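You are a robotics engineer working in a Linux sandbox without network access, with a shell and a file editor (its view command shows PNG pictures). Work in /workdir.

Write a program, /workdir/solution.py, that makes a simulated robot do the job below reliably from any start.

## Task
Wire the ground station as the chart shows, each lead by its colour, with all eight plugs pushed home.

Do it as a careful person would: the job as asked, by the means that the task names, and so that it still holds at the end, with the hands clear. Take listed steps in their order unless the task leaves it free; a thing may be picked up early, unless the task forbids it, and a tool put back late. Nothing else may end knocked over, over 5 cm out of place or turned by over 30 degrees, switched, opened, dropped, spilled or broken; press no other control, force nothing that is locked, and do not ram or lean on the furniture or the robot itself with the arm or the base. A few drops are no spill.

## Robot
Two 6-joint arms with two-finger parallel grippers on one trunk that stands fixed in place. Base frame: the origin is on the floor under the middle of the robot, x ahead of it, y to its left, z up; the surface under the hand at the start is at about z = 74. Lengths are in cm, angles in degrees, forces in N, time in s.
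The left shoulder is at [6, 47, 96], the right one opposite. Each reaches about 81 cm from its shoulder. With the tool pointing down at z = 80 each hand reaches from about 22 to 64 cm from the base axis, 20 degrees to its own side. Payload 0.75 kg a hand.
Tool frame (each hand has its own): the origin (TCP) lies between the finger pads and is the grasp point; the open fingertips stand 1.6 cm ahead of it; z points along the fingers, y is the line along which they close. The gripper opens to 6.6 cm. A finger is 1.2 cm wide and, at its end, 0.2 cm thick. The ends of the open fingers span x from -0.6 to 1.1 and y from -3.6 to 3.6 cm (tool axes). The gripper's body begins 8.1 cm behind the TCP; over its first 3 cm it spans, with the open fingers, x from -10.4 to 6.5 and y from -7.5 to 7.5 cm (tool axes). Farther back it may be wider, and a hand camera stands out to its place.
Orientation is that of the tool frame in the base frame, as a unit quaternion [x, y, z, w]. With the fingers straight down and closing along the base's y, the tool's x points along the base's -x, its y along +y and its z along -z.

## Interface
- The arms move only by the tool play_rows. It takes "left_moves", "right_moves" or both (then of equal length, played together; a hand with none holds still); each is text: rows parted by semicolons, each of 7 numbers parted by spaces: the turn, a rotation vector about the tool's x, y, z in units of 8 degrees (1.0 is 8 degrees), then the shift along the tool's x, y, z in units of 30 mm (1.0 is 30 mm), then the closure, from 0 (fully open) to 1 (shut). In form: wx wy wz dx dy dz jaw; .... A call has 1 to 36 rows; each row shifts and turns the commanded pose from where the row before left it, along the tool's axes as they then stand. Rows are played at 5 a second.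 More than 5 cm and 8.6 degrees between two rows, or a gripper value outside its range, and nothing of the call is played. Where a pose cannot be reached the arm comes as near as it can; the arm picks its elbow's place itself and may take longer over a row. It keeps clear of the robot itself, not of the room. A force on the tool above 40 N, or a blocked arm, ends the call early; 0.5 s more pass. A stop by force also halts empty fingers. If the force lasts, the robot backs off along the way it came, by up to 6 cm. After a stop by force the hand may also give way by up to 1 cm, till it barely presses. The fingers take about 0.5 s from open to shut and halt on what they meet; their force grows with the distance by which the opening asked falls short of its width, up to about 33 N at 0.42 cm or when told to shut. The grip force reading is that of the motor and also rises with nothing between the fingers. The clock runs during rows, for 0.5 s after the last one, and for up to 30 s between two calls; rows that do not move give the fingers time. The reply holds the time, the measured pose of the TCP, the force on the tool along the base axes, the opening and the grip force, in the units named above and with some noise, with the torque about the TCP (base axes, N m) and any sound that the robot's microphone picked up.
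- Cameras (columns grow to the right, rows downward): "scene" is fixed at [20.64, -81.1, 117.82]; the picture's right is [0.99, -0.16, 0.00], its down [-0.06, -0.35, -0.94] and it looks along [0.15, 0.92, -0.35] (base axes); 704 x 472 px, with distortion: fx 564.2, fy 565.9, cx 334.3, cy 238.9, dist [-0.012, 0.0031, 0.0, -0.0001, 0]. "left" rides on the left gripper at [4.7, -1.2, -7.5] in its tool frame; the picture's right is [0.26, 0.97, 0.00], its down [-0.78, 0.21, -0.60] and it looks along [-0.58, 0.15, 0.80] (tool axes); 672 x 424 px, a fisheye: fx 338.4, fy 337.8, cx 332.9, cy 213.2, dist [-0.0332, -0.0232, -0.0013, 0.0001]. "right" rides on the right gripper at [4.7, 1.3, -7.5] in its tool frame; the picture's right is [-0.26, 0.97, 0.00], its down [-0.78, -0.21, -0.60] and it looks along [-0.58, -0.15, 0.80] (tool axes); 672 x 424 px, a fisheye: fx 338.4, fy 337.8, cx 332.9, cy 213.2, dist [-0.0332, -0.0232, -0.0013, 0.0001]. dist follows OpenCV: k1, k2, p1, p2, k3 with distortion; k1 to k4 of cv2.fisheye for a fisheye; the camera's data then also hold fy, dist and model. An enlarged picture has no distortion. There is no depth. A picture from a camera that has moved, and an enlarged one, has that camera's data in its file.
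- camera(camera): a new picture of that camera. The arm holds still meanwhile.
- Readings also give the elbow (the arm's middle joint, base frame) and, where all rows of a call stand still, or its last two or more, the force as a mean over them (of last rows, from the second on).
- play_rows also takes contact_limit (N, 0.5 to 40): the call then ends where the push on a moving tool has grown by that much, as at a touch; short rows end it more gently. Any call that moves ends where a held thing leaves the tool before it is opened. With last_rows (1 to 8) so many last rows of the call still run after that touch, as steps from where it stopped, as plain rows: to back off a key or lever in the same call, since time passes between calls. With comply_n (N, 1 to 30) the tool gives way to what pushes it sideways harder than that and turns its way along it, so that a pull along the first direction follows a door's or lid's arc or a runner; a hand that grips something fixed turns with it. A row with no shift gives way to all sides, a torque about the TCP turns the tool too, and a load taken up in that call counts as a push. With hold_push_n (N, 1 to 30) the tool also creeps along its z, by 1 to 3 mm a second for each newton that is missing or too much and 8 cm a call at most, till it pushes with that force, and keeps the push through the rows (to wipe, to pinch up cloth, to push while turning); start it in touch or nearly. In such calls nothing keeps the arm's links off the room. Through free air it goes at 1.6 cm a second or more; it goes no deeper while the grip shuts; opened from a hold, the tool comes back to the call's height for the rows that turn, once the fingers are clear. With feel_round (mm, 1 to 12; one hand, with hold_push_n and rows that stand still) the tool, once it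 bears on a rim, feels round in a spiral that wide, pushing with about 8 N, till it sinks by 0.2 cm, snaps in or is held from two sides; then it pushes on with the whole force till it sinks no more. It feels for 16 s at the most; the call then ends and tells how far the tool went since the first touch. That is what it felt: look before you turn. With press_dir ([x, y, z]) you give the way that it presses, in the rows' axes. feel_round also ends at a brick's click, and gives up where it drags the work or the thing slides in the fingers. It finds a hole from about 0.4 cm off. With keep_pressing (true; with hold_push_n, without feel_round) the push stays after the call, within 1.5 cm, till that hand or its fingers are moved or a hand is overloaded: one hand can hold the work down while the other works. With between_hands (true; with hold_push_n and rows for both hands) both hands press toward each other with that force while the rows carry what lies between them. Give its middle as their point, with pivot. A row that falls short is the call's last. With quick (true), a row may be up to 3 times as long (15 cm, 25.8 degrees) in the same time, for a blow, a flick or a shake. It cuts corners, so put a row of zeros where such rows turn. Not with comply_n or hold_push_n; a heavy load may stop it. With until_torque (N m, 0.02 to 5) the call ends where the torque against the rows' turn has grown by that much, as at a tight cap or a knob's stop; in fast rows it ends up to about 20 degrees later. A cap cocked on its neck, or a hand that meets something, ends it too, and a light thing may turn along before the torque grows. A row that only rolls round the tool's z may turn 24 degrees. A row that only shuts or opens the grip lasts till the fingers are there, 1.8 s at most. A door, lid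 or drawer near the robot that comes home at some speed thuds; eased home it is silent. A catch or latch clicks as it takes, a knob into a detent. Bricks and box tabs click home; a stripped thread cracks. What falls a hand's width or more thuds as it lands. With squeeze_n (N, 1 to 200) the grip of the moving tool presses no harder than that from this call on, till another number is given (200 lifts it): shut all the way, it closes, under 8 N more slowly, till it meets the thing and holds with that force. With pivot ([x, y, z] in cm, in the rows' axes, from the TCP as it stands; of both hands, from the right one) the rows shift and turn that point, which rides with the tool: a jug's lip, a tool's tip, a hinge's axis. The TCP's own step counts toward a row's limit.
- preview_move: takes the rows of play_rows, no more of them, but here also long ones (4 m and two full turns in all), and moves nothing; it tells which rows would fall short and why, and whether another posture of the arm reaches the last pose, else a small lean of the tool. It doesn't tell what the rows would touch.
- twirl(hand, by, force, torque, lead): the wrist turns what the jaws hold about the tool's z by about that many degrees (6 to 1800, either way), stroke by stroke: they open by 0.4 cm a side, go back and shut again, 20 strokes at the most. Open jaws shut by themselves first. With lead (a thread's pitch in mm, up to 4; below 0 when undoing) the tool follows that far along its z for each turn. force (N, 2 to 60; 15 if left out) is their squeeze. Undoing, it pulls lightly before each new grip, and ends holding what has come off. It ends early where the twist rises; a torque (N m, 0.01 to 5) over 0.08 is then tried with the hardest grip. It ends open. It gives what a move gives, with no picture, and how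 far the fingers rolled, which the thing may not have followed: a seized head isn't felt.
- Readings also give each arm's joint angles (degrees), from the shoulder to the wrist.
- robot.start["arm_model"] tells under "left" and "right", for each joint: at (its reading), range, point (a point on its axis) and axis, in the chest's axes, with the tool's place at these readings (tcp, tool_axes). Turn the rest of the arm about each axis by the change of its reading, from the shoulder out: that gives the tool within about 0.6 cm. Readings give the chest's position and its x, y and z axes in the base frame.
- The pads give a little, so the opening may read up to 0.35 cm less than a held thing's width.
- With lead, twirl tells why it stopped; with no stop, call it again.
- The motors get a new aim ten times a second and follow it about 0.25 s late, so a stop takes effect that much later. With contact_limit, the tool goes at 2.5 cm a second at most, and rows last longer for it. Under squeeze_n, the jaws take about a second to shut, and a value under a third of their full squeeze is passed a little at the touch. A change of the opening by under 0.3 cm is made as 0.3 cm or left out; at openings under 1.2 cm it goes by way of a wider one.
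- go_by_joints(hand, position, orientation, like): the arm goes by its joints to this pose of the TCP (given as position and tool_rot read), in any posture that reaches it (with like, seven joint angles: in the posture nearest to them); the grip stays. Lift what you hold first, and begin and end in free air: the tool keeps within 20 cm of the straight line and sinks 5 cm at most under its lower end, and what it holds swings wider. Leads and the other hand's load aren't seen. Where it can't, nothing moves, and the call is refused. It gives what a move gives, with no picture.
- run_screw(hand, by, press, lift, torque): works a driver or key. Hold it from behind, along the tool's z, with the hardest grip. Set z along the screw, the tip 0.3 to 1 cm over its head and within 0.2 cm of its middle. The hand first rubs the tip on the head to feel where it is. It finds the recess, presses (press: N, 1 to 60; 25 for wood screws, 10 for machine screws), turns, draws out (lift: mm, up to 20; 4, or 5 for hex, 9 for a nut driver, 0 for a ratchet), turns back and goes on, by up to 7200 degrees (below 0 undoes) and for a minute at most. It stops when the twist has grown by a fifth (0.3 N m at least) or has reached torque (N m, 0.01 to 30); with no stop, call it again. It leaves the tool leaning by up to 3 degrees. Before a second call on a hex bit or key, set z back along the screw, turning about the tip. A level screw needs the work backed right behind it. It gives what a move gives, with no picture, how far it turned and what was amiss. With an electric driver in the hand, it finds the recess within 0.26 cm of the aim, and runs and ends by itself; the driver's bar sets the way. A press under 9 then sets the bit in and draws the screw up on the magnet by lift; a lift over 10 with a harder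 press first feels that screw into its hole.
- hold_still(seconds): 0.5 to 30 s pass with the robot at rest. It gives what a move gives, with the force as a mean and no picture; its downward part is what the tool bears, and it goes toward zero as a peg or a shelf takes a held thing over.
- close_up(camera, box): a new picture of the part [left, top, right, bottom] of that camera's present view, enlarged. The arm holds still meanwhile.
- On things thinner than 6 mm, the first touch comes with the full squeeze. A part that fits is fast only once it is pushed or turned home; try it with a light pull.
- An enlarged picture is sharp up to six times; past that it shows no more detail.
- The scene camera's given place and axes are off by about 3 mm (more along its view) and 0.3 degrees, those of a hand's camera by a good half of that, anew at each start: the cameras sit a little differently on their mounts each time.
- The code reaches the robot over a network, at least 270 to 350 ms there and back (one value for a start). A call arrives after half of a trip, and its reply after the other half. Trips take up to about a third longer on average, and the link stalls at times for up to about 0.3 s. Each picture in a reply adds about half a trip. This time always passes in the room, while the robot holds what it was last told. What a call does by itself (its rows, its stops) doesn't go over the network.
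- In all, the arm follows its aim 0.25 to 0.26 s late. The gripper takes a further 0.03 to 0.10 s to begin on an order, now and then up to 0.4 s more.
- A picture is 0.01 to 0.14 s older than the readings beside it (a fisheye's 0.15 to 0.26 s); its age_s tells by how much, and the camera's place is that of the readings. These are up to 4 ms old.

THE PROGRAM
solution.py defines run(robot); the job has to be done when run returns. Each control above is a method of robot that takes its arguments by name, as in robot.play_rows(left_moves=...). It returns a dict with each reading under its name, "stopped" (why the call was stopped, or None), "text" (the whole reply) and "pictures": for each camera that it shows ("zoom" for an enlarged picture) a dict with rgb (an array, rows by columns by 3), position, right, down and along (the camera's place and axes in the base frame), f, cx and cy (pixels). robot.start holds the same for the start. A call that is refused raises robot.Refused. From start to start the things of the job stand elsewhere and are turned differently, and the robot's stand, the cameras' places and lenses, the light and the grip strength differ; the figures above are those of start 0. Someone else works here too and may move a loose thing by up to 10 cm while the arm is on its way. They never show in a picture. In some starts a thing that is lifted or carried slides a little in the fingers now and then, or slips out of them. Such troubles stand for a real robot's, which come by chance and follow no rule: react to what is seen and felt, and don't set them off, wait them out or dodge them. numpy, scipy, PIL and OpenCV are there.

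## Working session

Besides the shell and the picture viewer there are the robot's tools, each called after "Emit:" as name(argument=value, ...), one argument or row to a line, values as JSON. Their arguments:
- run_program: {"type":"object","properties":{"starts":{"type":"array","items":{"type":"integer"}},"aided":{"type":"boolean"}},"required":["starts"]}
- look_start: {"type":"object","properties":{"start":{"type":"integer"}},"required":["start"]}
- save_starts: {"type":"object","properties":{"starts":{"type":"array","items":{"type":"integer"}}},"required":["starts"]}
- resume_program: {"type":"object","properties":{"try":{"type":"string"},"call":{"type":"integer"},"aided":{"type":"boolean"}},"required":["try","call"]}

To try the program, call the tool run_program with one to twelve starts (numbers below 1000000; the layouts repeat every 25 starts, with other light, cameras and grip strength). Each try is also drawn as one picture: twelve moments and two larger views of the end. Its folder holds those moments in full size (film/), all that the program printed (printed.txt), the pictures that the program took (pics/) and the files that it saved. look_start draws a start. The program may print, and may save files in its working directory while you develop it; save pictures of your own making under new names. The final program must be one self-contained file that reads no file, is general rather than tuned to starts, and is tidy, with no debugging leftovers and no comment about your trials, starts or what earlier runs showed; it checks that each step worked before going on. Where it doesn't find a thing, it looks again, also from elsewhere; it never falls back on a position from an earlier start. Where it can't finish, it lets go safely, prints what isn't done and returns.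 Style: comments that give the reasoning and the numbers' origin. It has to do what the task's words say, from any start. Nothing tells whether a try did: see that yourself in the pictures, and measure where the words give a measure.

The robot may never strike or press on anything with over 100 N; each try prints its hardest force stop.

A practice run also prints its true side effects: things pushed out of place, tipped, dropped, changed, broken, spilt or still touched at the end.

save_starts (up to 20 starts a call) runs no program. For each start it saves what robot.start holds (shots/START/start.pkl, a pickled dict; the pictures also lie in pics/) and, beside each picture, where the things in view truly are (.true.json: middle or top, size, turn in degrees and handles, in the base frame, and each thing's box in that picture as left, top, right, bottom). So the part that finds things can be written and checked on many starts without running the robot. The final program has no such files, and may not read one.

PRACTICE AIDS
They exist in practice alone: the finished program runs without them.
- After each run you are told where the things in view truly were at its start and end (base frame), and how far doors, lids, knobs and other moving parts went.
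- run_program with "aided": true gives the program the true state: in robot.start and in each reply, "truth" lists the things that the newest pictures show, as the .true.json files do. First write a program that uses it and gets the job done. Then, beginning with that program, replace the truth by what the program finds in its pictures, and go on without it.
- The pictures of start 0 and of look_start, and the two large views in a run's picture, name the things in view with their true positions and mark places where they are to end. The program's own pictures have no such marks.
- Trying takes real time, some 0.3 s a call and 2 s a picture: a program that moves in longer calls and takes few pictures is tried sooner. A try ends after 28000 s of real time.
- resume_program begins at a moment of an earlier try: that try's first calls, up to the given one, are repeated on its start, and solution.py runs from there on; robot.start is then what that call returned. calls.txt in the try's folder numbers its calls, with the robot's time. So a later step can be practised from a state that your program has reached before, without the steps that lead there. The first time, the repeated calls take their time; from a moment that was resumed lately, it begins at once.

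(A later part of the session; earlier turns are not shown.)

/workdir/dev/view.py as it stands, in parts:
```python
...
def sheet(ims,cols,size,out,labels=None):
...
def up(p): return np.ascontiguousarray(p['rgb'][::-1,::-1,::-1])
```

View /workdir/pics/a.png

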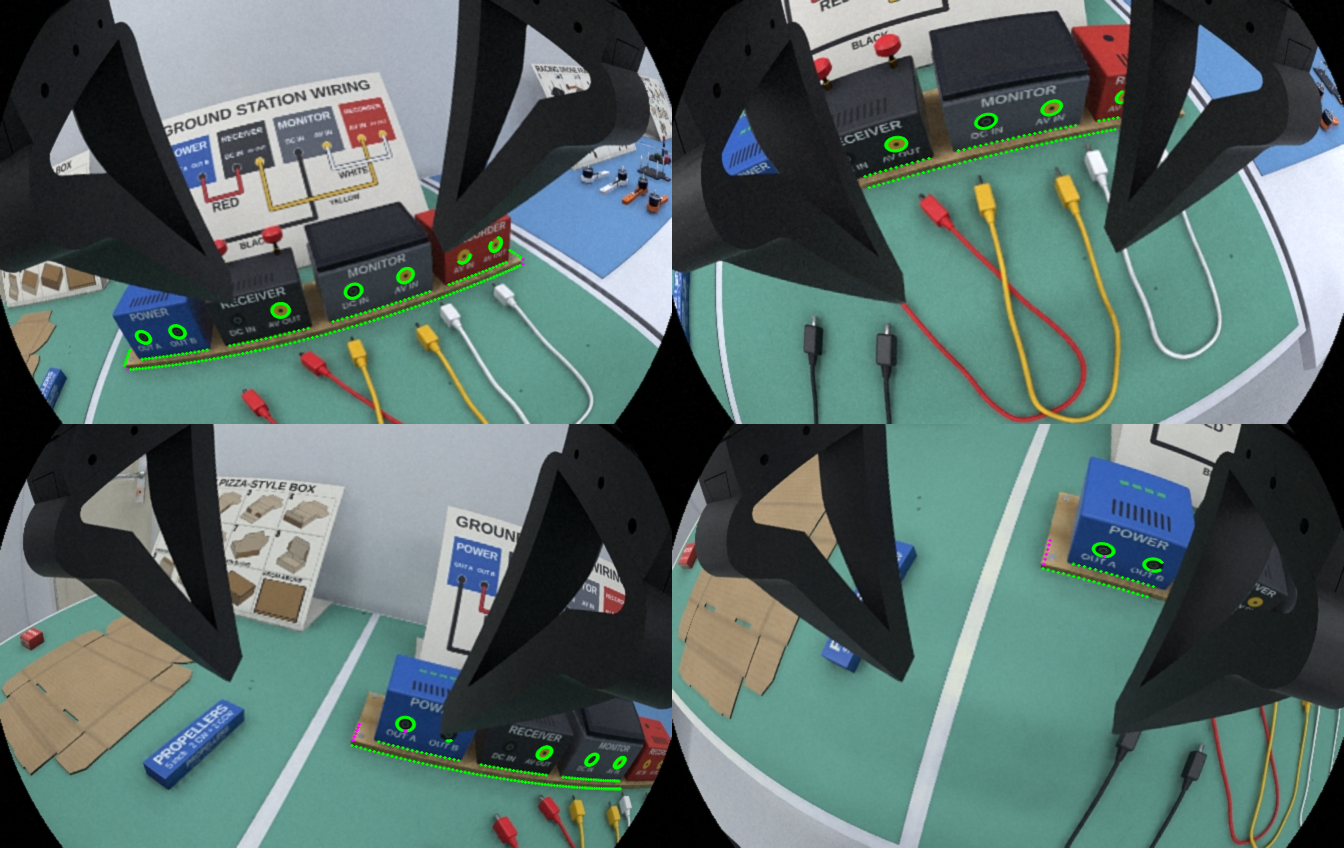

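```bash
cd /workdir && ls -la . dev runs && cat dev/vis.py
```

```text
.:
total 32
drwxr-xr-x  7 agent agent 4096 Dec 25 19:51 .
drwxr-xr-x 22 root  root  4096 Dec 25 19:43 ..
drwxr-xr-x  3 agent agent 4096 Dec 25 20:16 dev
drwxr-xr-x  2 agent agent 4096 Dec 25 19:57 pics
drwxr-xr-x 13 agent agent 4096 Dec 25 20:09 runs
drwxr-xr-x 27 agent agent 4096 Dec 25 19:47 shots
-rw-r--r--  1 agent agent 1095 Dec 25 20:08 solution.py
drwxr-xr-x  3 agent agent 4096 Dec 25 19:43 start0

dev:
total 340112
drwxr-xr-x 3 agent agent     4096 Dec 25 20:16 .
drwxr-xr-x 7 agent agent     4096 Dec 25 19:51 ..
drwxr-xr-x 2 agent agent     4096 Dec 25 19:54 __pycache__
-rw-r--r-- 1 agent agent 89330876 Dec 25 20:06 calviews.pkl
-rw-r--r-- 1 agent agent     1667 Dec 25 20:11 carve.py
-rw-r--r-- 1 agent agent     2295 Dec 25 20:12 carve2.py
-rw-r--r-- 1 agent agent      655 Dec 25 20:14 col.py
-rw-r--r-- 1 agent agent 17150684 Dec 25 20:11 fing.pkl
-rw-r--r-- 1 agent agent     1866 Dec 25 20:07 kin.py
-rw-r--r-- 1 agent agent     1786 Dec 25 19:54 lib0.py
-rw-r--r-- 1 agent agent 76242867 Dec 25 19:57 sfm.pkl
-rw-r--r-- 1 agent agent     1961 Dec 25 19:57 sfm.py
-rw-r--r-- 1 agent agent 76122275 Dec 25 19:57 sfm2.pkl
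-rw-r--r-- 1 agent agent     2237 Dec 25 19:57 sfm2.py
-rw-r--r-- 1 agent agent 89333651 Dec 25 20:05 sfm3.pkl
-rw-r--r-- 1 agent agent     5745 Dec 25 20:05 sfm3.py
-rw-r--r-- 1 agent agent     1189 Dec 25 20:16 t_station.py
-rw-r--r-- 1 agent agent      989 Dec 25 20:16 tools.py
-rw-r--r-- 1 agent agent      581 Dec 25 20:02 view.py
-rw-r--r-- 1 agent agent    19705 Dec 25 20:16 vis.py
-rw-r--r-- 1 agent agent     1120 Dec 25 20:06 wire.py

runs:
total 52
drwxr-xr-x 13 agent agent 4096 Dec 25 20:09 .
drwxr-xr-x  7 agent agent 4096 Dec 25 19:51 ..
drwxr-xr-x  4 agent agent 4096 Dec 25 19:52 003_start0
drwxr-xr-x  4 agent agent 4096 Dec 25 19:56 004_start0
drwxr-xr-x  4 agent agent 4096 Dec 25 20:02 005_start0
drwxr-xr-x  4 agent agent 4096 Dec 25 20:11 006_start0
drwxr-xr-x  4 agent agent 4096 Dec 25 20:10 006_start14
drwxr-xr-x  4 agent agent 4096 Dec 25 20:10 006_start18
drwxr-xr-x  4 agent agent 4096 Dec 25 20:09 006_start22
drwxr-xr-x  4 agent agent 4096 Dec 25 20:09 006_start5
drwxr-xr-x  4 agent agent 4096 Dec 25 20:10 006_start6
drwxr-xr-x  4 agent agent 4096 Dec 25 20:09 006_start7
drwxr-xr-x  4 agent agent 4096 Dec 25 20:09 006_start9
from collections import namedtuple

import cv2
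import numpy as np
from scipy.ndimage import gaussian_filter1d, maximum_filter
from scipy.spatial.transform import Rotation

# ---------------------------------------------------------------- the things
TABLE_Z = 74.0
SOCKET_Z = 4.1
SOCKETS = {"POWER OUT A": 21.7, "POWER OUT B": 16.9, "RECEIVER DC IN": 9.5, "RECEIVER AV OUT": 4.7,
           "MONITOR DC IN": -3.3, "MONITOR AV IN": -9.3, "RECORDER AV IN": -16.9, "RECORDER AV OUT": -21.7}
RING, RIM = 0.9, 0.358
BOARD_X, BOARD_Y, BOARD_Z = (-0.8, 9.2), (-26.1, 26.6), 0.8
BOX_DEPTH = 8.0
BOXES = [("blue", 14.04, 24.38, 7.8), ("dark", 1.94, 12.18, 7.2), ("dark", -12.65, 0.08, 7.3), ("red", -24.2, -14.3, 7.2)]

BODY_HALF, BODY_ROUND = 0.7, 0.2
Make = namedtuple("Make", "half pin pin_radius boot boot_wide boot_narrow cord")
POWER = Make(1.2, 1.0, 0.275, 1.2, 0.48, 0.3, 0.2)
VIDEO = Make(1.2, 1.4, 0.16, 1.2, 0.5, 0.32, 0.22)
MAKES = {"black": POWER, "red": POWER, "yellow": VIDEO, "white": VIDEO}

FINGER = np.array([[1.0, 0, 1.6], [0.1, 0, 1.45], [-1.6, 0, -5.0], [-1.6, 0, -7.5], [2.15, 3.8, -4.7], [0.6, 2.8, -9.0], [2.3, 0, -4.7]])
FINGER_INNER, FINGER_OUTER = np.array([-1.6, 0, -5.0]), np.array([1.5, 2.0, -3.0])


# ---------------------------------------------------------------- frames
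def frame(turn=np.eye(3), shift=(0, 0, 0)):
    pose = np.eye(4)
    pose[:3, :3], pose[:3, 3] = turn, shift
    return pose


def turned(axes, degrees):
    return Rotation.from_euler(axes, degrees, degrees=True).as_matrix()


def place(pose, points):
    return np.asarray(points, float) @ pose[:3, :3].T + pose[:3, 3]


def inverse(pose):
    return frame(pose[:3, :3].T, -pose[:3, :3].T @ pose[:3, 3])


def nudged(pose, step, pivot=np.zeros(3)):
    """The pose turned by step[:3] (degrees, about the pivot) and shifted by step[3:], in its own axes."""
    turn = cv2.Rodrigues(np.radians(np.asarray(step[:3], float)))[0]
    return pose @ frame(turn, pivot - turn @ pivot + step[3:])


def turn_between(a, b):
    """The rotation vector in degrees that takes pose a's axes to pose b's, in a's axes."""
    return Rotation.from_matrix(a[:3, :3].T @ b[:3, :3]).as_rotvec(degrees=True)


def heading(pose):
    return np.degrees(np.arctan2(pose[1, 0], pose[0, 0]))


def unit(v):
    return v / np.maximum(np.linalg.norm(v, axis=-1, keepdims=True), 1e-9)


def grid(*axes):
    return np.stack(np.meshgrid(*axes, indexing="ij"), -1).reshape(-1, len(axes)).astype(float)


def hull_of(points):
    """Indices of those points (camera frame) that make up their convex outline as the camera sees it."""
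    return cv2.convexHull((points[:, :2] / points[:, 2:]).astype(np.float32), returnPoints=False)[:, 0]


def covered(points, body, margin=0.0):
    """Which points (camera frame) line up with a convex body, grown by a margin in radians."""
    corners = body[hull_of(body)]
    corners = corners[:, :2] / corners[:, 2:]
    sides = unit(np.roll(corners, -1, 0) - corners)
    inward = np.stack([-sides[:, 1], sides[:, 0]], 1)
    flat = points[..., :2] / np.maximum(points[..., 2:], 1e-3)
    return (flat @ inward.T - (corners * inward).sum(1)).min(-1) > -margin


# ---------------------------------------------------------------- pictures
TABLE_RGB = np.array([95.0, 150.0, 138.0])


def ramp(value, none, full):
    return np.clip((value - none) / (full - none), 0, 1)


def likeness(rgb, colour):
    """How much each balanced pixel looks like a colour, from 0 to 1."""
    r, g, b = rgb[..., 0] + 1, rgb[..., 1] + 1, rgb[..., 2] + 1
    green, warm = (g - r) / (g + r), (g - b) / (g + b)
    if colour == "green":
        return ramp(green, 0.09, 0.15) * ramp(warm, -0.12, -0.06) * ramp(g, 45, 70)
    if colour == "red":
        return ramp(green, -0.2, -0.38) * ramp(r, 45, 75)
    if colour == "yellow":
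        return ramp(warm, 0.25, 0.42) * ramp(green, -0.3, -0.2) * ramp(r, 50, 80)
    if colour == "white":
        return ramp(np.abs(green), 0.14, 0.07) * ramp(np.abs(warm), 0.15, 0.08) * ramp(g, 75, 110)
    if colour == "blue":
        return ramp((b - r) / (b + r), 0.3, 0.45) * ramp(warm, -0.1, -0.2)
    if colour == "wood":
        return ramp(warm, 0.05, 0.12) * ramp(warm, 0.45, 0.35) * ramp(green, 0.06, 0.0) * ramp(green, -0.25, -0.17)
    dark = ramp(np.maximum(np.maximum(r, g), b), 125, 90)
    if colour == "dark":
        return dark * ramp(green, -0.3, -0.15) * ramp(warm, -0.25, -0.15)
    return dark * ramp(green, -0.3, -0.15) * ramp(warm, -0.25, -0.15) * np.maximum(ramp(green, 0.19, 0.11), ramp(g, 65, 45))


class View:
    """One picture of a hand camera. All points handed to it are in the camera's frame."""

    def __init__(self, picture, tool_in_camera, opening):
        rgb = picture["rgb"].astype(np.float32)
        some = rgb[::4, ::4].reshape(-1, 3)
        table = some[(some[:, 1] > 1.3 * some[:, 0]) & (some[:, 1] > some[:, 2]) & (some[:, 1] > 70)]
        if len(table) > 0.02 * len(some):
            rgb *= (TABLE_RGB / np.median(table, 0)).astype(np.float32)
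        self.rgb = cv2.GaussianBlur(rgb, (0, 0), 0.6)
        self.f = picture["f"]
        self.focal = np.array([self.f, picture.get("fy", self.f)])
        self.centre = np.array([picture["cx"], picture["cy"]])
        self.fisheye = picture["dist"] if picture.get("model") == "fisheye" else None
        self.opening = opening
        self.fingers = [place(tool_in_camera, (FINGER + [0, opening / 2, 0]) * [1, side, 1]) for side in (1, -1)]

    def pixels(self, points):
        if self.fisheye is None:
            flat = points[..., :2] / np.maximum(points[..., 2:], 1e-3)
        else:
            aside = np.maximum(np.linalg.norm(points[..., :2], axis=-1, keepdims=True), 1e-9)
            angle = np.minimum(np.arctan2(aside, points[..., 2:]), 1.3)
            flat = points[..., :2] / aside * angle * np.polyval([*self.fisheye[::-1], 1], angle ** 2)
        return flat * self.focal + self.centre

    def shows(self, points, finger_margin=0.015):
        """Which points lie in the picture and not behind a finger."""
        px = self.pixels(points)
        rows, columns = self.rgb.shape[:2]
        seen = (px > 2).all(-1) & (px < [columns - 3, rows - 3]).all(-1) & (points[..., 2] > 1)
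        if self.fisheye is not None:
            seen &= np.linalg.norm(px - self.centre, axis=-1) < 0.48 * columns
        if finger_margin is not None:
            for finger in self.fingers:
                seen &= ~covered(points, finger, finger_margin)
        return seen

    def sample(self, px, image=None):
        image = self.rgb if image is None else image
        flat = px.reshape(-1, 2).astype(np.float32)
        padded = np.resize(flat, (-(-len(flat) // 1024), 1024, 2))
        values = cv2.remap(image, padded, None, cv2.INTER_LINEAR, borderMode=cv2.BORDER_REPLICATE)
        return values.reshape(-1, *image.shape[2:])[:len(flat)].reshape(*px.shape[:-1], *image.shape[2:])


# ---------------------------------------------------------------- fitting outlines
Edge = namedtuple("Edge", "points along outward response weight")
Fit = namedtuple("Fit", "pose shares")


def slope(profile):
    return gaussian_filter1d(profile, 1.0, axis=1, order=1, mode="nearest")


def drop_in(*mix):
    """Response to an edge across which this mix of red, green and blue falls."""
    return lambda profile: -slope(profile @ unit(np.array(mix, float)))


def light_line(profile):
    return -2 * gaussian_filter1d(profile.mean(-1), 1.5, axis=1, order=2, mode="nearest")


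def leaving(colour):
    """Response to any change of colour that has the given colour on its inner side."""
    def response(profile):
        like = likeness(profile, colour)
        inner = np.pad(like, ((0, 0), (3, 0)), "edge")[:, :-3]
        outer = np.pad(like, ((0, 0), (0, 3)), "edge")[:, 3:]
        return np.linalg.norm(slope(profile), axis=-1) * inner * (1 - 0.8 * outer)
    return response


def line(a, b, outward, response, weight=1.0, spacing=0.5):
    a, b = np.array(a, float), np.array(b, float)
    points = np.linspace(a, b, max(2, int(np.linalg.norm(b - a) / spacing)))
    return Edge(points, np.tile(unit(b - a), (len(points), 1)), np.tile(outward, (len(points), 1)), response, weight)


def circle(centre, radius, response, weight=1.0, count=40):
    angle = np.arange(count) * 2 * np.pi / count
    outward = np.stack([0 * angle, np.cos(angle), np.sin(angle)], 1)
    return Edge(centre + radius * outward, np.cross([1, 0, 0], outward), outward, response, weight)


def find_edge(view, pose, edge, reach, finger_margin):
    """Look across an edge, up to reach (cm) either way. Gives the model points in view, where the picture has
    each, the direction looked along, the pixels to a cm there and how clear the find is (0 to 1)."""
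    points = place(pose, edge.points)
    seen = view.shows(points, finger_margin)
    points, turn = points[seen], pose[:3, :3].T
    if not len(points):
        return None
    px = view.pixels(points)
    along = unit(view.pixels(points + 0.01 * edge.along[seen] @ turn) - px)
    normal = along[:, ::-1] * [1, -1]
    normal *= np.sign(((view.pixels(points + 0.01 * edge.outward[seen] @ turn) - px) * normal).sum(1))[:, None]
    scale = view.f / np.linalg.norm(points, axis=1)
    stride = np.maximum(reach * scale / 12, 0.6)
    steps = np.arange(-14, 15)
    across = px[:, None] + (stride[:, None] * steps)[..., None] * normal[:, None]
    side = (along * np.maximum(stride, 1)[:, None])[:, None]
    response = edge.response(sum(view.sample(across + k * side) for k in (-1, 0, 1)) / 3)
    # Of two like edges the nearer one is meant.
    nearness = np.exp(-0.5 * (steps * (stride / (reach * scale))[:, None]) ** 2)
    best = np.clip((response * nearness)[:, 2:-2].argmax(1) + 2, 2, len(steps) - 3)
    rows = np.arange(len(best))
    best = best + np.stack([response[rows, best + k] for k in (-1, 0, 1)]).argmax(0) - 1
    before, peak, after = (response[rows, best + k] for k in (-1, 0, 1))
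    between = np.clip(0.5 * (before - after) / np.minimum(before - 2 * peak + after, -1e-6), -1, 1)
    found = px + normal * ((steps[best] + between) * stride)[:, None]
    return edge.points[seen], found, normal, scale, ramp(peak, 1.5, 5.0)


def fit_outline(view, prior, outline, spread, reaches, pivot=np.zeros(3), start=None, finger_margin=0.015):
    """Move a model (pose: model to camera) till its outline lies on the picture's edges. outline(pose) gives
    named edges; spread is how far the prior may be off (three turns about the pivot, three shifts). Gives the
    pose and, for each edge, how many of its points are in view and how many of those found their match."""
    step = np.zeros(6) if start is None else np.array(start, float)
    stiffness = np.diag(1 / np.array(spread, float) ** 2)
    shares = {}
    for reach in reaches:
        pose = nudged(prior, step, pivot)
        edges = outline(pose)
        finds = {name: find_edge(view, pose, edge, reach, finger_margin) for name, edge in edges.items()}
        finds = {name: find for name, find in finds.items() if find}
        if not finds:
            return Fit(pose, {})
        points, found, normal, scale, clear = (np.concatenate(part) for part in zip(*finds.values()))
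        names = np.concatenate([[name] * len(find[0]) for name, find in finds.items()])
        weight = clear * np.concatenate([[edges[name].weight] * len(find[0]) for name, find in finds.items()])
        noise = np.maximum(reach * scale / 5, 0.6)

        def misfit(trial):
            return ((view.pixels(place(nudged(prior, trial, pivot), points)) - found) * normal).sum(1) / noise

        for softness in (4.0, 2.0, 1.0, 1.0):
            miss = misfit(step)
            jacobian = np.stack([(misfit(step + 0.01 * axis) - miss) / 0.01 for axis in np.eye(6)], 1)
            trust = (weight / (1 + (miss / softness) ** 2) ** 2)[:, None] * jacobian
            step = step - np.linalg.solve(trust.T @ jacobian + stiffness, trust.T @ miss + stiffness @ step)
        matched = (np.abs(misfit(step)) < 2) & (clear > 0.3)
        shares = {name: (int(matched[names == name].sum()), int((names == name).sum())) for name in finds}
        fit_outline.last = (found, matched, clear, view.pixels(place(nudged(prior, step, pivot), points)), names, step)
    return Fit(nudged(prior, step, pivot), shares)


def matched(fit, *prefixes):
    """How many points of the edges whose names begin so were matched, and which share of those in view that is."""
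    counts = [count for name, count in fit.shares.items() if name.startswith(prefixes or "")]
    good, seen = np.sum(counts + [(0, 0)], 0)
    return good, good / max(seen, 1)


# ---------------------------------------------------------------- the fingers
def finger_outline(opening):
    edges = {}
    for side in (1, -1):
        near, far, inner, outer = (np.array([FINGER[0], FINGER[1], FINGER_INNER, FINGER_OUTER]) + [0, opening / 2, 0]) * [1, side, 1]
        dark = drop_in(-1, -1, -1)
        edges[f"tip {side}"] = line(near, far, [0, -side, 0.3], dark, spacing=0.08)
        edges[f"inner {side}"] = line(far, (far + inner) / 2, [-0.2, -side, 0], dark, spacing=0.15)
        edges[f"outer {side}"] = line(near, (near + outer) / 2, [1, 0, 0.5], dark, spacing=0.15)
    return edges


# ---------------------------------------------------------------- the station
def socket_centre(name):
    return np.array([0.0, SOCKETS[name], SOCKET_Z])


def socket_outline(name, enlarged):
    edges = {}
    if "AV" in name:
        edges[f"ring {name}"] = circle(socket_centre(name), RING + 0.006, drop_in(0.3, 1, -1), 2.0)
    elif "RECEIVER" not in name:
        edges[f"ring {name}"] = circle(socket_centre(name), RING - 0.004, drop_in(0, -0.5, -1), 2.0)
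    if enlarged and "AV" not in name:
        edges[f"rim {name}"] = circle(socket_centre(name) - [0.04, 0, 0], RIM, light_line, 2.0)
    return edges


def station_outline(free_sockets):
    front, (right, left) = BOARD_X[0], BOARD_Y
    wood = drop_in(1, -0.5, -0.5)
    edges = {"board front": line([front, right, 0], [front, left, 0], [-1, 0, -1], wood),
             "board left": line([front, left, BOARD_Z], [front + 3, left, BOARD_Z], [0, 1, 0], wood, 0.3),
             "board right": line([front, right, BOARD_Z], [front + 3, right, BOARD_Z], [0, -1, 0], wood, 0.3)}
    for index, (_, low, high, _) in enumerate(BOXES):
        edges[f"box {index}"] = line([0.05, low + 0.5, BOARD_Z], [0.05, high - 0.5, BOARD_Z], [-1, 0, -1], drop_in(0, -1, 0), 0.5)
    for name in free_sockets:
        edges.update(socket_outline(name, False))
    return edges


def station_patches():
    """Points on the station's coloured parts, as (colour, points); each patch counts the same."""
    patches = []
    for colour, low, high, top in BOXES:
        across = np.linspace(low + 0.5, high - 0.5, 4)
        patches.append((colour, np.vstack([grid([0.0], across, [BOARD_Z + 0.5, top - 0.3]), grid([0.6, BOX_DEPTH - 0.6], across, [top])])))
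    along = np.linspace(BOARD_Y[0] + 0.5, BOARD_Y[1] - 0.5, 14)
    patches.append(("wood", np.vstack([grid([BOARD_X[0]], along, [BOARD_Z]), grid([0, 2], [BOARD_Y[0] + 0.8, BOARD_Y[1] - 0.8], [BOARD_Z])])))
    patches.append(("green", np.vstack([grid([BOARD_X[0] - 0.7], along, [0]), grid([0, 2], [BOARD_Y[0] - 1, BOARD_Y[1] + 1], [0])])))
    patches.append(("yellow", np.array([socket_centre(name) + [0, dy, 0] for name in SOCKETS if "AV" in name for dy in (-0.5, 0.5)])))
    return patches


def station_scorer(view, blur):
    patches = station_patches()
    maps = {colour: cv2.GaussianBlur(likeness(view.rgb, colour).astype(np.float32), (0, 0), blur) for colour, _ in patches}

    def score(poses):
        total = 0
        for colour, points in patches:
            seen = np.einsum("hij,nj->hni", poses[:, :3, :3], points) + poses[:, None, :3, 3]
            total = total + np.where(view.shows(seen), view.sample(view.pixels(seen), maps[colour]), 0.3).mean(1)
        return total / len(patches)
    return score


def climb(score, prior, spread, pivot=np.zeros(3), rounds=8):
    """The step from the prior that scores best, by drawing ever closer round the best ones so far."""
    random = np.random.default_rng(0)
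    spread = np.array(spread, float)
    middle, width = np.zeros(6), spread.copy()
    for _ in range(rounds):
        steps = middle + width * random.normal(size=(120, 6))
        scores = score(np.array([nudged(prior, step, pivot) for step in steps])) - 0.004 * ((steps / spread) ** 2).sum(1)
        best = steps[np.argsort(-scores)[:12]]
        middle, width = best.mean(0), 0.4 * width + 0.6 * best.std(0)
    return middle


def search_station(view, camera):
    """The station's rough pose on the table, from the colours of its parts."""
    trials = np.array([frame(turned("z", yaw), [x, y, TABLE_Z])
                       for x, y, yaw in grid(np.arange(40, 68, 1.5), np.arange(-30, 30, 1.5), np.arange(-30, 31, 5))])
    return trials[station_scorer(view, 5)(inverse(camera) @ trials).argmax()]


def fit_station(view, prior, free_sockets, turn_spread, shift_spread):
    """The station's pose in the camera's frame. The turn is about the camera, whose axes are less sure than its place."""
    pivot = inverse(prior)[:3, 3]
    spread = [turn_spread] * 3 + list(np.broadcast_to(shift_spread, 3))
    start = climb(station_scorer(view, 2.5), prior, spread, pivot)
    edges = station_outline(free_sockets)
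    return fit_outline(view, prior, lambda _: edges, spread, (0.7, 0.5, 0.3, 0.2, 0.15), pivot, start)


# ---------------------------------------------------------------- the plugs
def plug_parts(make):
    """Body, boot, pin and the cord's beginning as convex clouds; x runs toward the pin from the body's middle."""
    angle = np.radians(np.arange(0, 360, 15))

    def disc(x, radius):
        return np.stack([np.full_like(angle, x), radius * np.cos(angle), radius * np.sin(angle)], 1)

    ball = np.vstack([disc(np.sin(a), np.cos(a)) for a in np.radians(np.arange(-90, 91, 15))])
    corners = grid(*[[-half + BODY_ROUND, half - BODY_ROUND] for half in (make.half, BODY_HALF, BODY_HALF)])
    tip = make.half + make.pin
    return {"body": (corners[:, None] + BODY_ROUND * ball).reshape(-1, 3),
            "boot": np.vstack([disc(-make.half, make.boot_wide), disc(-make.half - make.boot, make.boot_narrow)]),
            "pin": np.vstack([disc(make.half, make.pin_radius), disc(tip - 0.12, make.pin_radius), disc(tip, make.pin_radius - 0.08)]),
            "cord": np.vstack([disc(-make.half - make.boot, make.cord + 0.05), disc(-make.half - make.boot - 2.0, make.cord + 0.25)])}


def plug_outline(colour):
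    parts = plug_parts(MAKES[colour])

    def outline(pose):
        seen = {name: place(pose, cloud) for name, cloud in parts.items()}
        edges = {}
        for name, response, weight in (("body", leaving(colour), 1.0), ("boot", leaving(colour), 1.0),
                                       ("pin", lambda profile: np.linalg.norm(slope(profile), axis=-1), 0.5)):
            corners = parts[name][hull_of(seen[name])]
            sides = np.roll(corners, -1, 0) - corners
            marks = np.concatenate([[0], np.cumsum(np.linalg.norm(sides, axis=1))])
            at = np.arange(0, marks[-1], 0.08)
            side = np.searchsorted(marks, at, "right") - 1
            along = unit(sides[side])
            points = corners[side] + along * (at - marks[side])[:, None]
            bare = ~np.any([covered(place(pose, points), seen[other], 0.004) for other in parts if other != name], 0)
            if bare.any():
                edges[name] = Edge(points[bare], along[bare], points[bare] - corners.mean(0), response, weight)
        return edges
    return outline
```

```bash
cd /workdir && cat dev/lib0.py dev/view.py dev/kin.py dev/tools.py dev/t_station.py solution.py
```

```text
import numpy as np, pickle, os, json
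from scipy.spatial.transform import Rotation as Rot
np.set_printoptions(precision=2,suppress=True,linewidth=200)
def pose(r,h):
    return np.array(r[h+'_position'],float), Rot.from_quat(r[h+'_tool_rot'])
def rows_to(p0,R0,p1,R1,jaw,step=2.0,turn=6.0):
    rv=(R0.inv()*R1).as_rotvec()
    n=int(max(1,np.ceil(np.linalg.norm(p1-p0)/step),np.ceil(np.degrees(np.linalg.norm(rv))/turn)))
    out=[]
    for i in range(n):
        R=R0*Rot.from_rotvec(rv*i/n)
        d=R.inv().apply((p1-p0)/n)/3
        w=np.degrees(rv/n)/8
        out.append(' '.join('%.5f'%v for v in [*w,*d,jaw]))
    return out
def orient(yaw,tilt):
    return Rot.from_euler('z',yaw,degrees=True)*Rot.from_euler('y',180-tilt,degrees=True)
class Arm:
    def __init__(s,robot,h):
        s.robot=robot;s.h=h;s.r=robot.start;s.p,s.R=pose(s.r,h);s.jaw=1-s.r[h+'_width']/6.6 if s.r[h+'_grip_force']<5 else 1
        s.jaw=min(1,max(0,s.jaw))
    def play(s,rows,**kw):
        s.r=s.robot.play_rows(**{s.h+'_moves':';'.join(rows)},**kw); return s.r
    def go(s,p,R=None,jaw=None,step=2.0,turn=6.0,still=0,**kw):
        p=np.array(p,float); R=s.R if R is None else R
        if jaw is not None: s.jaw=jaw
        rows=rows_to(s.p,s.R,p,R,s.jaw,step,turn)+['0 0 0 0 0 0 %.4f'%s.jaw]*still
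        for i in range(0,len(rows),36):
            s.play(rows[i:i+36],**kw)
            if s.r['stopped']: break
        s.p,s.R=p,R
        if s.r['stopped']:
            print('stopped',s.r['stopped']); s.p,s.R=pose(s.r,s.h)
        return s.r
    def m(s): return pose(s.r,s.h)
    def show(s,tag=''):
        mp,mR=s.m()
        print(tag,s.h,'t',s.r['t'],'pos',mp,'err',mp-s.p,np.degrees((mR*s.R.inv()).as_rotvec()),'F',s.r[s.h+'_ft_force'],'w',s.r[s.h+'_width'],s.r[s.h+'_grip_force'])
import cv2,numpy as np,pickle,sys
def sheet(ims,cols,size,out,labels=None):
    S=[]
    for k,i in enumerate(ims):
        s=size/max(i.shape[:2]); i=cv2.resize(i,None,fx=s,fy=s,interpolation=cv2.INTER_AREA)
        a=np.zeros((size,size,3),np.uint8);a[:i.shape[0],:i.shape[1]]=i[:size,:size]
        if labels: cv2.putText(a,str(labels[k]),(4,16),0,0.5,(0,255,255),1)
        S.append(a)
    while len(S)%cols:S.append(S[0]*0)
    cv2.imwrite(out,np.vstack([np.hstack(S[i:i+cols]) for i in range(0,len(S),cols)]))
def up(p): return np.ascontiguousarray(p['rgb'][::-1,::-1,::-1])
import numpy as np,pickle
from scipy.spatial.transform import Rotation as Rot
np.set_printoptions(precision=1,suppress=True,linewidth=200)
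def fk(m,q):
    R=np.eye(3);t=np.zeros(3);ax=[];pt=[]
    for a,p,q0,qi in zip(m['axis'],m['point'],m['at'],q):
        a=np.array(a);p=np.array(p)
        ax.append(R@a);pt.append(R@p+t)
        Q=Rot.from_rotvec(a*np.radians(qi-q0)).as_matrix()
        t=t+R@(p-Q@p);R=R@Q
    P=R@m['tcp']+t;A=R@np.array(m['tool_axes']).T
    J=np.array([[*np.cross(a,P-p),*a] for a,p in zip(ax,pt)]).T
    return P+[0,0,96],A,J
def ik(m,p,R,q=None):
    q=np.array(m['at'] if q is None else q,float)
    for _ in range(100):
        P,A,J=fk(m,q)
        e=np.concatenate([p-P,20*Rot.from_matrix(R@A.T).as_rotvec()]);J=J.copy();J[3:]*=20
        d=np.degrees(J.T@np.linalg.solve(J@J.T+np.eye(6)*1,e))
        q+=d*min(1,10/max(1e-9,np.abs(d).max()));q=np.clip(q,*np.array(m['range']).T)
        if np.linalg.norm(e)<0.01:break
    return q,np.linalg.norm(e)
def orient(yaw,tilt):
    return (Rot.from_euler('z',yaw,degrees=True)*Rot.from_euler('y',180-tilt,degrees=True)).as_matrix()
if __name__=='__main__':
    s=pickle.load(open('/workdir/shots/0/start.pkl','rb'));m=s['arm_model']['right']
    for p,yaw,tilt in [([34,-15,96],0,35),([34,-30,96],0,35),([40,-15,98],0,-15),([47,-40,79],0,20),([47,-25,79],0,20),([47,-10,79],0,20),([47,0,79],0,20),([47,8,79],0,20),([55,0,79],0,20),([55,8,79],0,20),([36,-40,75.5],0,20),([36,-40,75.5],30,20),([36,-30,75.5],30,20),([36,-30,75.5],-40,20),([30,-30,75.5],0,20),([30,-20,75.5],0,20),([40,10,75.5],0,20),([40,10,75.5],-40,20),([40,-10,75.5],-90,20),([40,-10,75.5],90,20),([40,-10,75.5],180,20)]:
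        q,e=ik(m,np.array(p,float),orient(yaw,tilt))
        J=fk(m,q)[2]
        Ji=np.linalg.pinv(J)
        print(p,yaw,tilt,q,round(e,2),'deg/cm push',np.round(np.degrees(Ji[:,0]),2).tolist())
import sys,pickle,glob;sys.path.insert(0,'/workdir/dev')
import numpy as np,cv2
from view import sheet
import vis
from vis import *
np.set_printoptions(precision=2,suppress=True,linewidth=220)
def cam_of(p):
    return frame(Rotation.from_matrix(np.array([p['right'],p['down'],p['along']]).T).as_matrix(),p['position'])
def tool_of(r,h): return frame(Rotation.from_quat(r[h+'_tool_rot']).as_matrix(),r[h+'_position'])
def mkview(p,mount=None):
    h=p['hand'];C=cam_of(p);T=inverse(C)@tool_of(p['read'],h) if mount is None else mount
    return View(p,T,p['read'][h+'_width']),C,T
def draw(v,last=None,k=1,extra=None):
    im=np.clip(v.rgb[...,::-1],0,255).astype(np.uint8); im=cv2.resize(im,None,fx=k,fy=k,interpolation=cv2.INTER_CUBIC)
    if last is not None:
        f,m,c,px=last[:4]
        for a,b,g in zip(f,px,m):
            cv2.circle(im,tuple((((b+0.5)*k-0.5)*16).astype(int)),16,(0,255,0) if g else (255,0,255),-1,cv2.LINE_AA,4)
    return np.ascontiguousarray(im[::-1,::-1])
from tools import *
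import time
ims=[]
for d in sorted(glob.glob('runs/006_start*')):
    L=pickle.load(open(d+'/log.pkl','rb'));S=None
    for p in L:
        if p['tag']=='finger': continue
        v,C,T=mkview(p);t0=time.time()
        if p['tag']=='station':
            S0=search_station(v,C)
            f=fit_station(v,inverse(C)@S0,SOCKETS,3,[2,2,0.5])
            # level station through the camera's read place
            X=C@f.pose;cam_in=inverse(f.pose)[:3,3];R=turned('z',heading(X));S1=frame(R,C[:3,3]-R@cam_in)
            if S is None:S=S1
            print(d[-7:],p['hand'],'coarse',S0[:2,3],round(heading(S0)),'fine',S1[:3,3],round(heading(S1),1),end=' ')
        else:
            f=fit_station(v,inverse(dR@C)@S1 if 0 else inverse(frame(dR@C[:3,:3],C[:3,3]))@S1,SOCKETS,1.5,0.6);print('       down',end=' ')
        Ct=S1@inverse(f.pose);dR=Ct[:3,:3]@C[:3,:3].T
        print('dR',Rotation.from_matrix(dR).as_rotvec(degrees=True),'dp',Ct[:3,3]-C[:3,3],np.array([*matched(f,'ring'),*matched(f,'board'),*matched(f,'box')]),round(time.time()-t0,1))
        ims.append(draw(v,fit_outline.last))
cv2.imwrite('pics/a.png',np.vstack([np.hstack(ims[i:i+2]) for i in (8,10)]))
import sys; sys.path.insert(0,'/workdir/dev')
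from lib0 import *
def run(robot):
    log=[]
    def shot(a,box=None,tag=''):
        r=robot.camera(camera=a.h) if box is None else robot.close_up(camera=a.h,box=box)
        p=list(r['pictures'].values())[0]; p['tag']=tag; p['hand']=a.h; p['read']={k:v for k,v in a.r.items() if k not in('pictures','truth','arm_model')}; p['truth']=r.get('truth')
        log.append(p)
        return r
    R=Arm(robot,'right');L=Arm(robot,'left')
    for a,o,s in ((R,L,-1),(L,R,1)):
        o.go([30,-s*32,100],orient(0,0))
        a.go([35,s*12-3,96],orient(0,35),still=3);a.show()
        shot(a,None,'station')
        a.go([40,s*14-3,92],orient(0,-10),still=3);a.show()
        shot(a,None,'down')
        if abs(robot.start['left_position'][0]-33.91)<0.02:
            for jaw in (0,0.3,0.55,0.79,0.95):
                for tilt,z in ((-20,84),(0,82)):
                    a.go([38,s*34,z],orient(0,tilt),jaw=jaw,still=4)
                    shot(a,None,'finger')
            a.go([38,s*34,95],orient(0,0),jaw=0)
    pickle.dump(log,open('log.pkl','wb'))
```

View /workdir/start0/pics/000_scene.png

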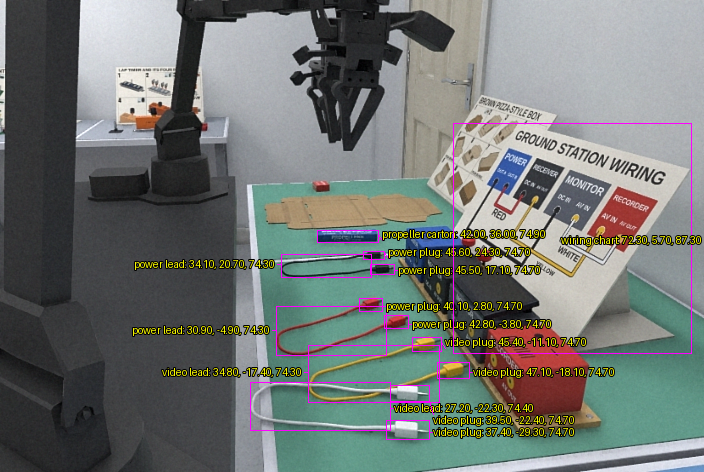

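```bash
cd /workdir && cat > dev/t_show.py <<'E'
from tools import *
from view import up
L=pickle.load(open('runs/005_start0/log.pkl','rb'))
print([(i,p['tag'],p['rgb'].shape[:2]) for i,p in enumerate(L)])
sel=[i for i,p in enumerate(L)][:20]
sheet([up(L[i]) for i in sel],5,330,'pics/a.png',[f"{i} {L[i]['tag']}" for i in sel])
L=pickle.load(open('runs/006_start9/log.pkl','rb'))
ims=[up(p) for p in L[:4]]
cv2.imwrite('pics/b.png',np.vstack([np.hstack(ims[:2]),np.hstack(ims[2:4])]))
print(L[0]['truth'])
print({k:v for k,v in L[0].items() if k not in('rgb','truth')})
E
PYTHONPATH=dev python dev/t_show.py
```

```text
Traceback (most recent call last):
  File "/workdir/dev/t_show.py", line 1, in <module>
    from tools import *
  File "/workdir/dev/tools.py", line 2, in <module>
    import numpy as np,cv2
ModuleNotFoundError: No module named 'cv2'
```

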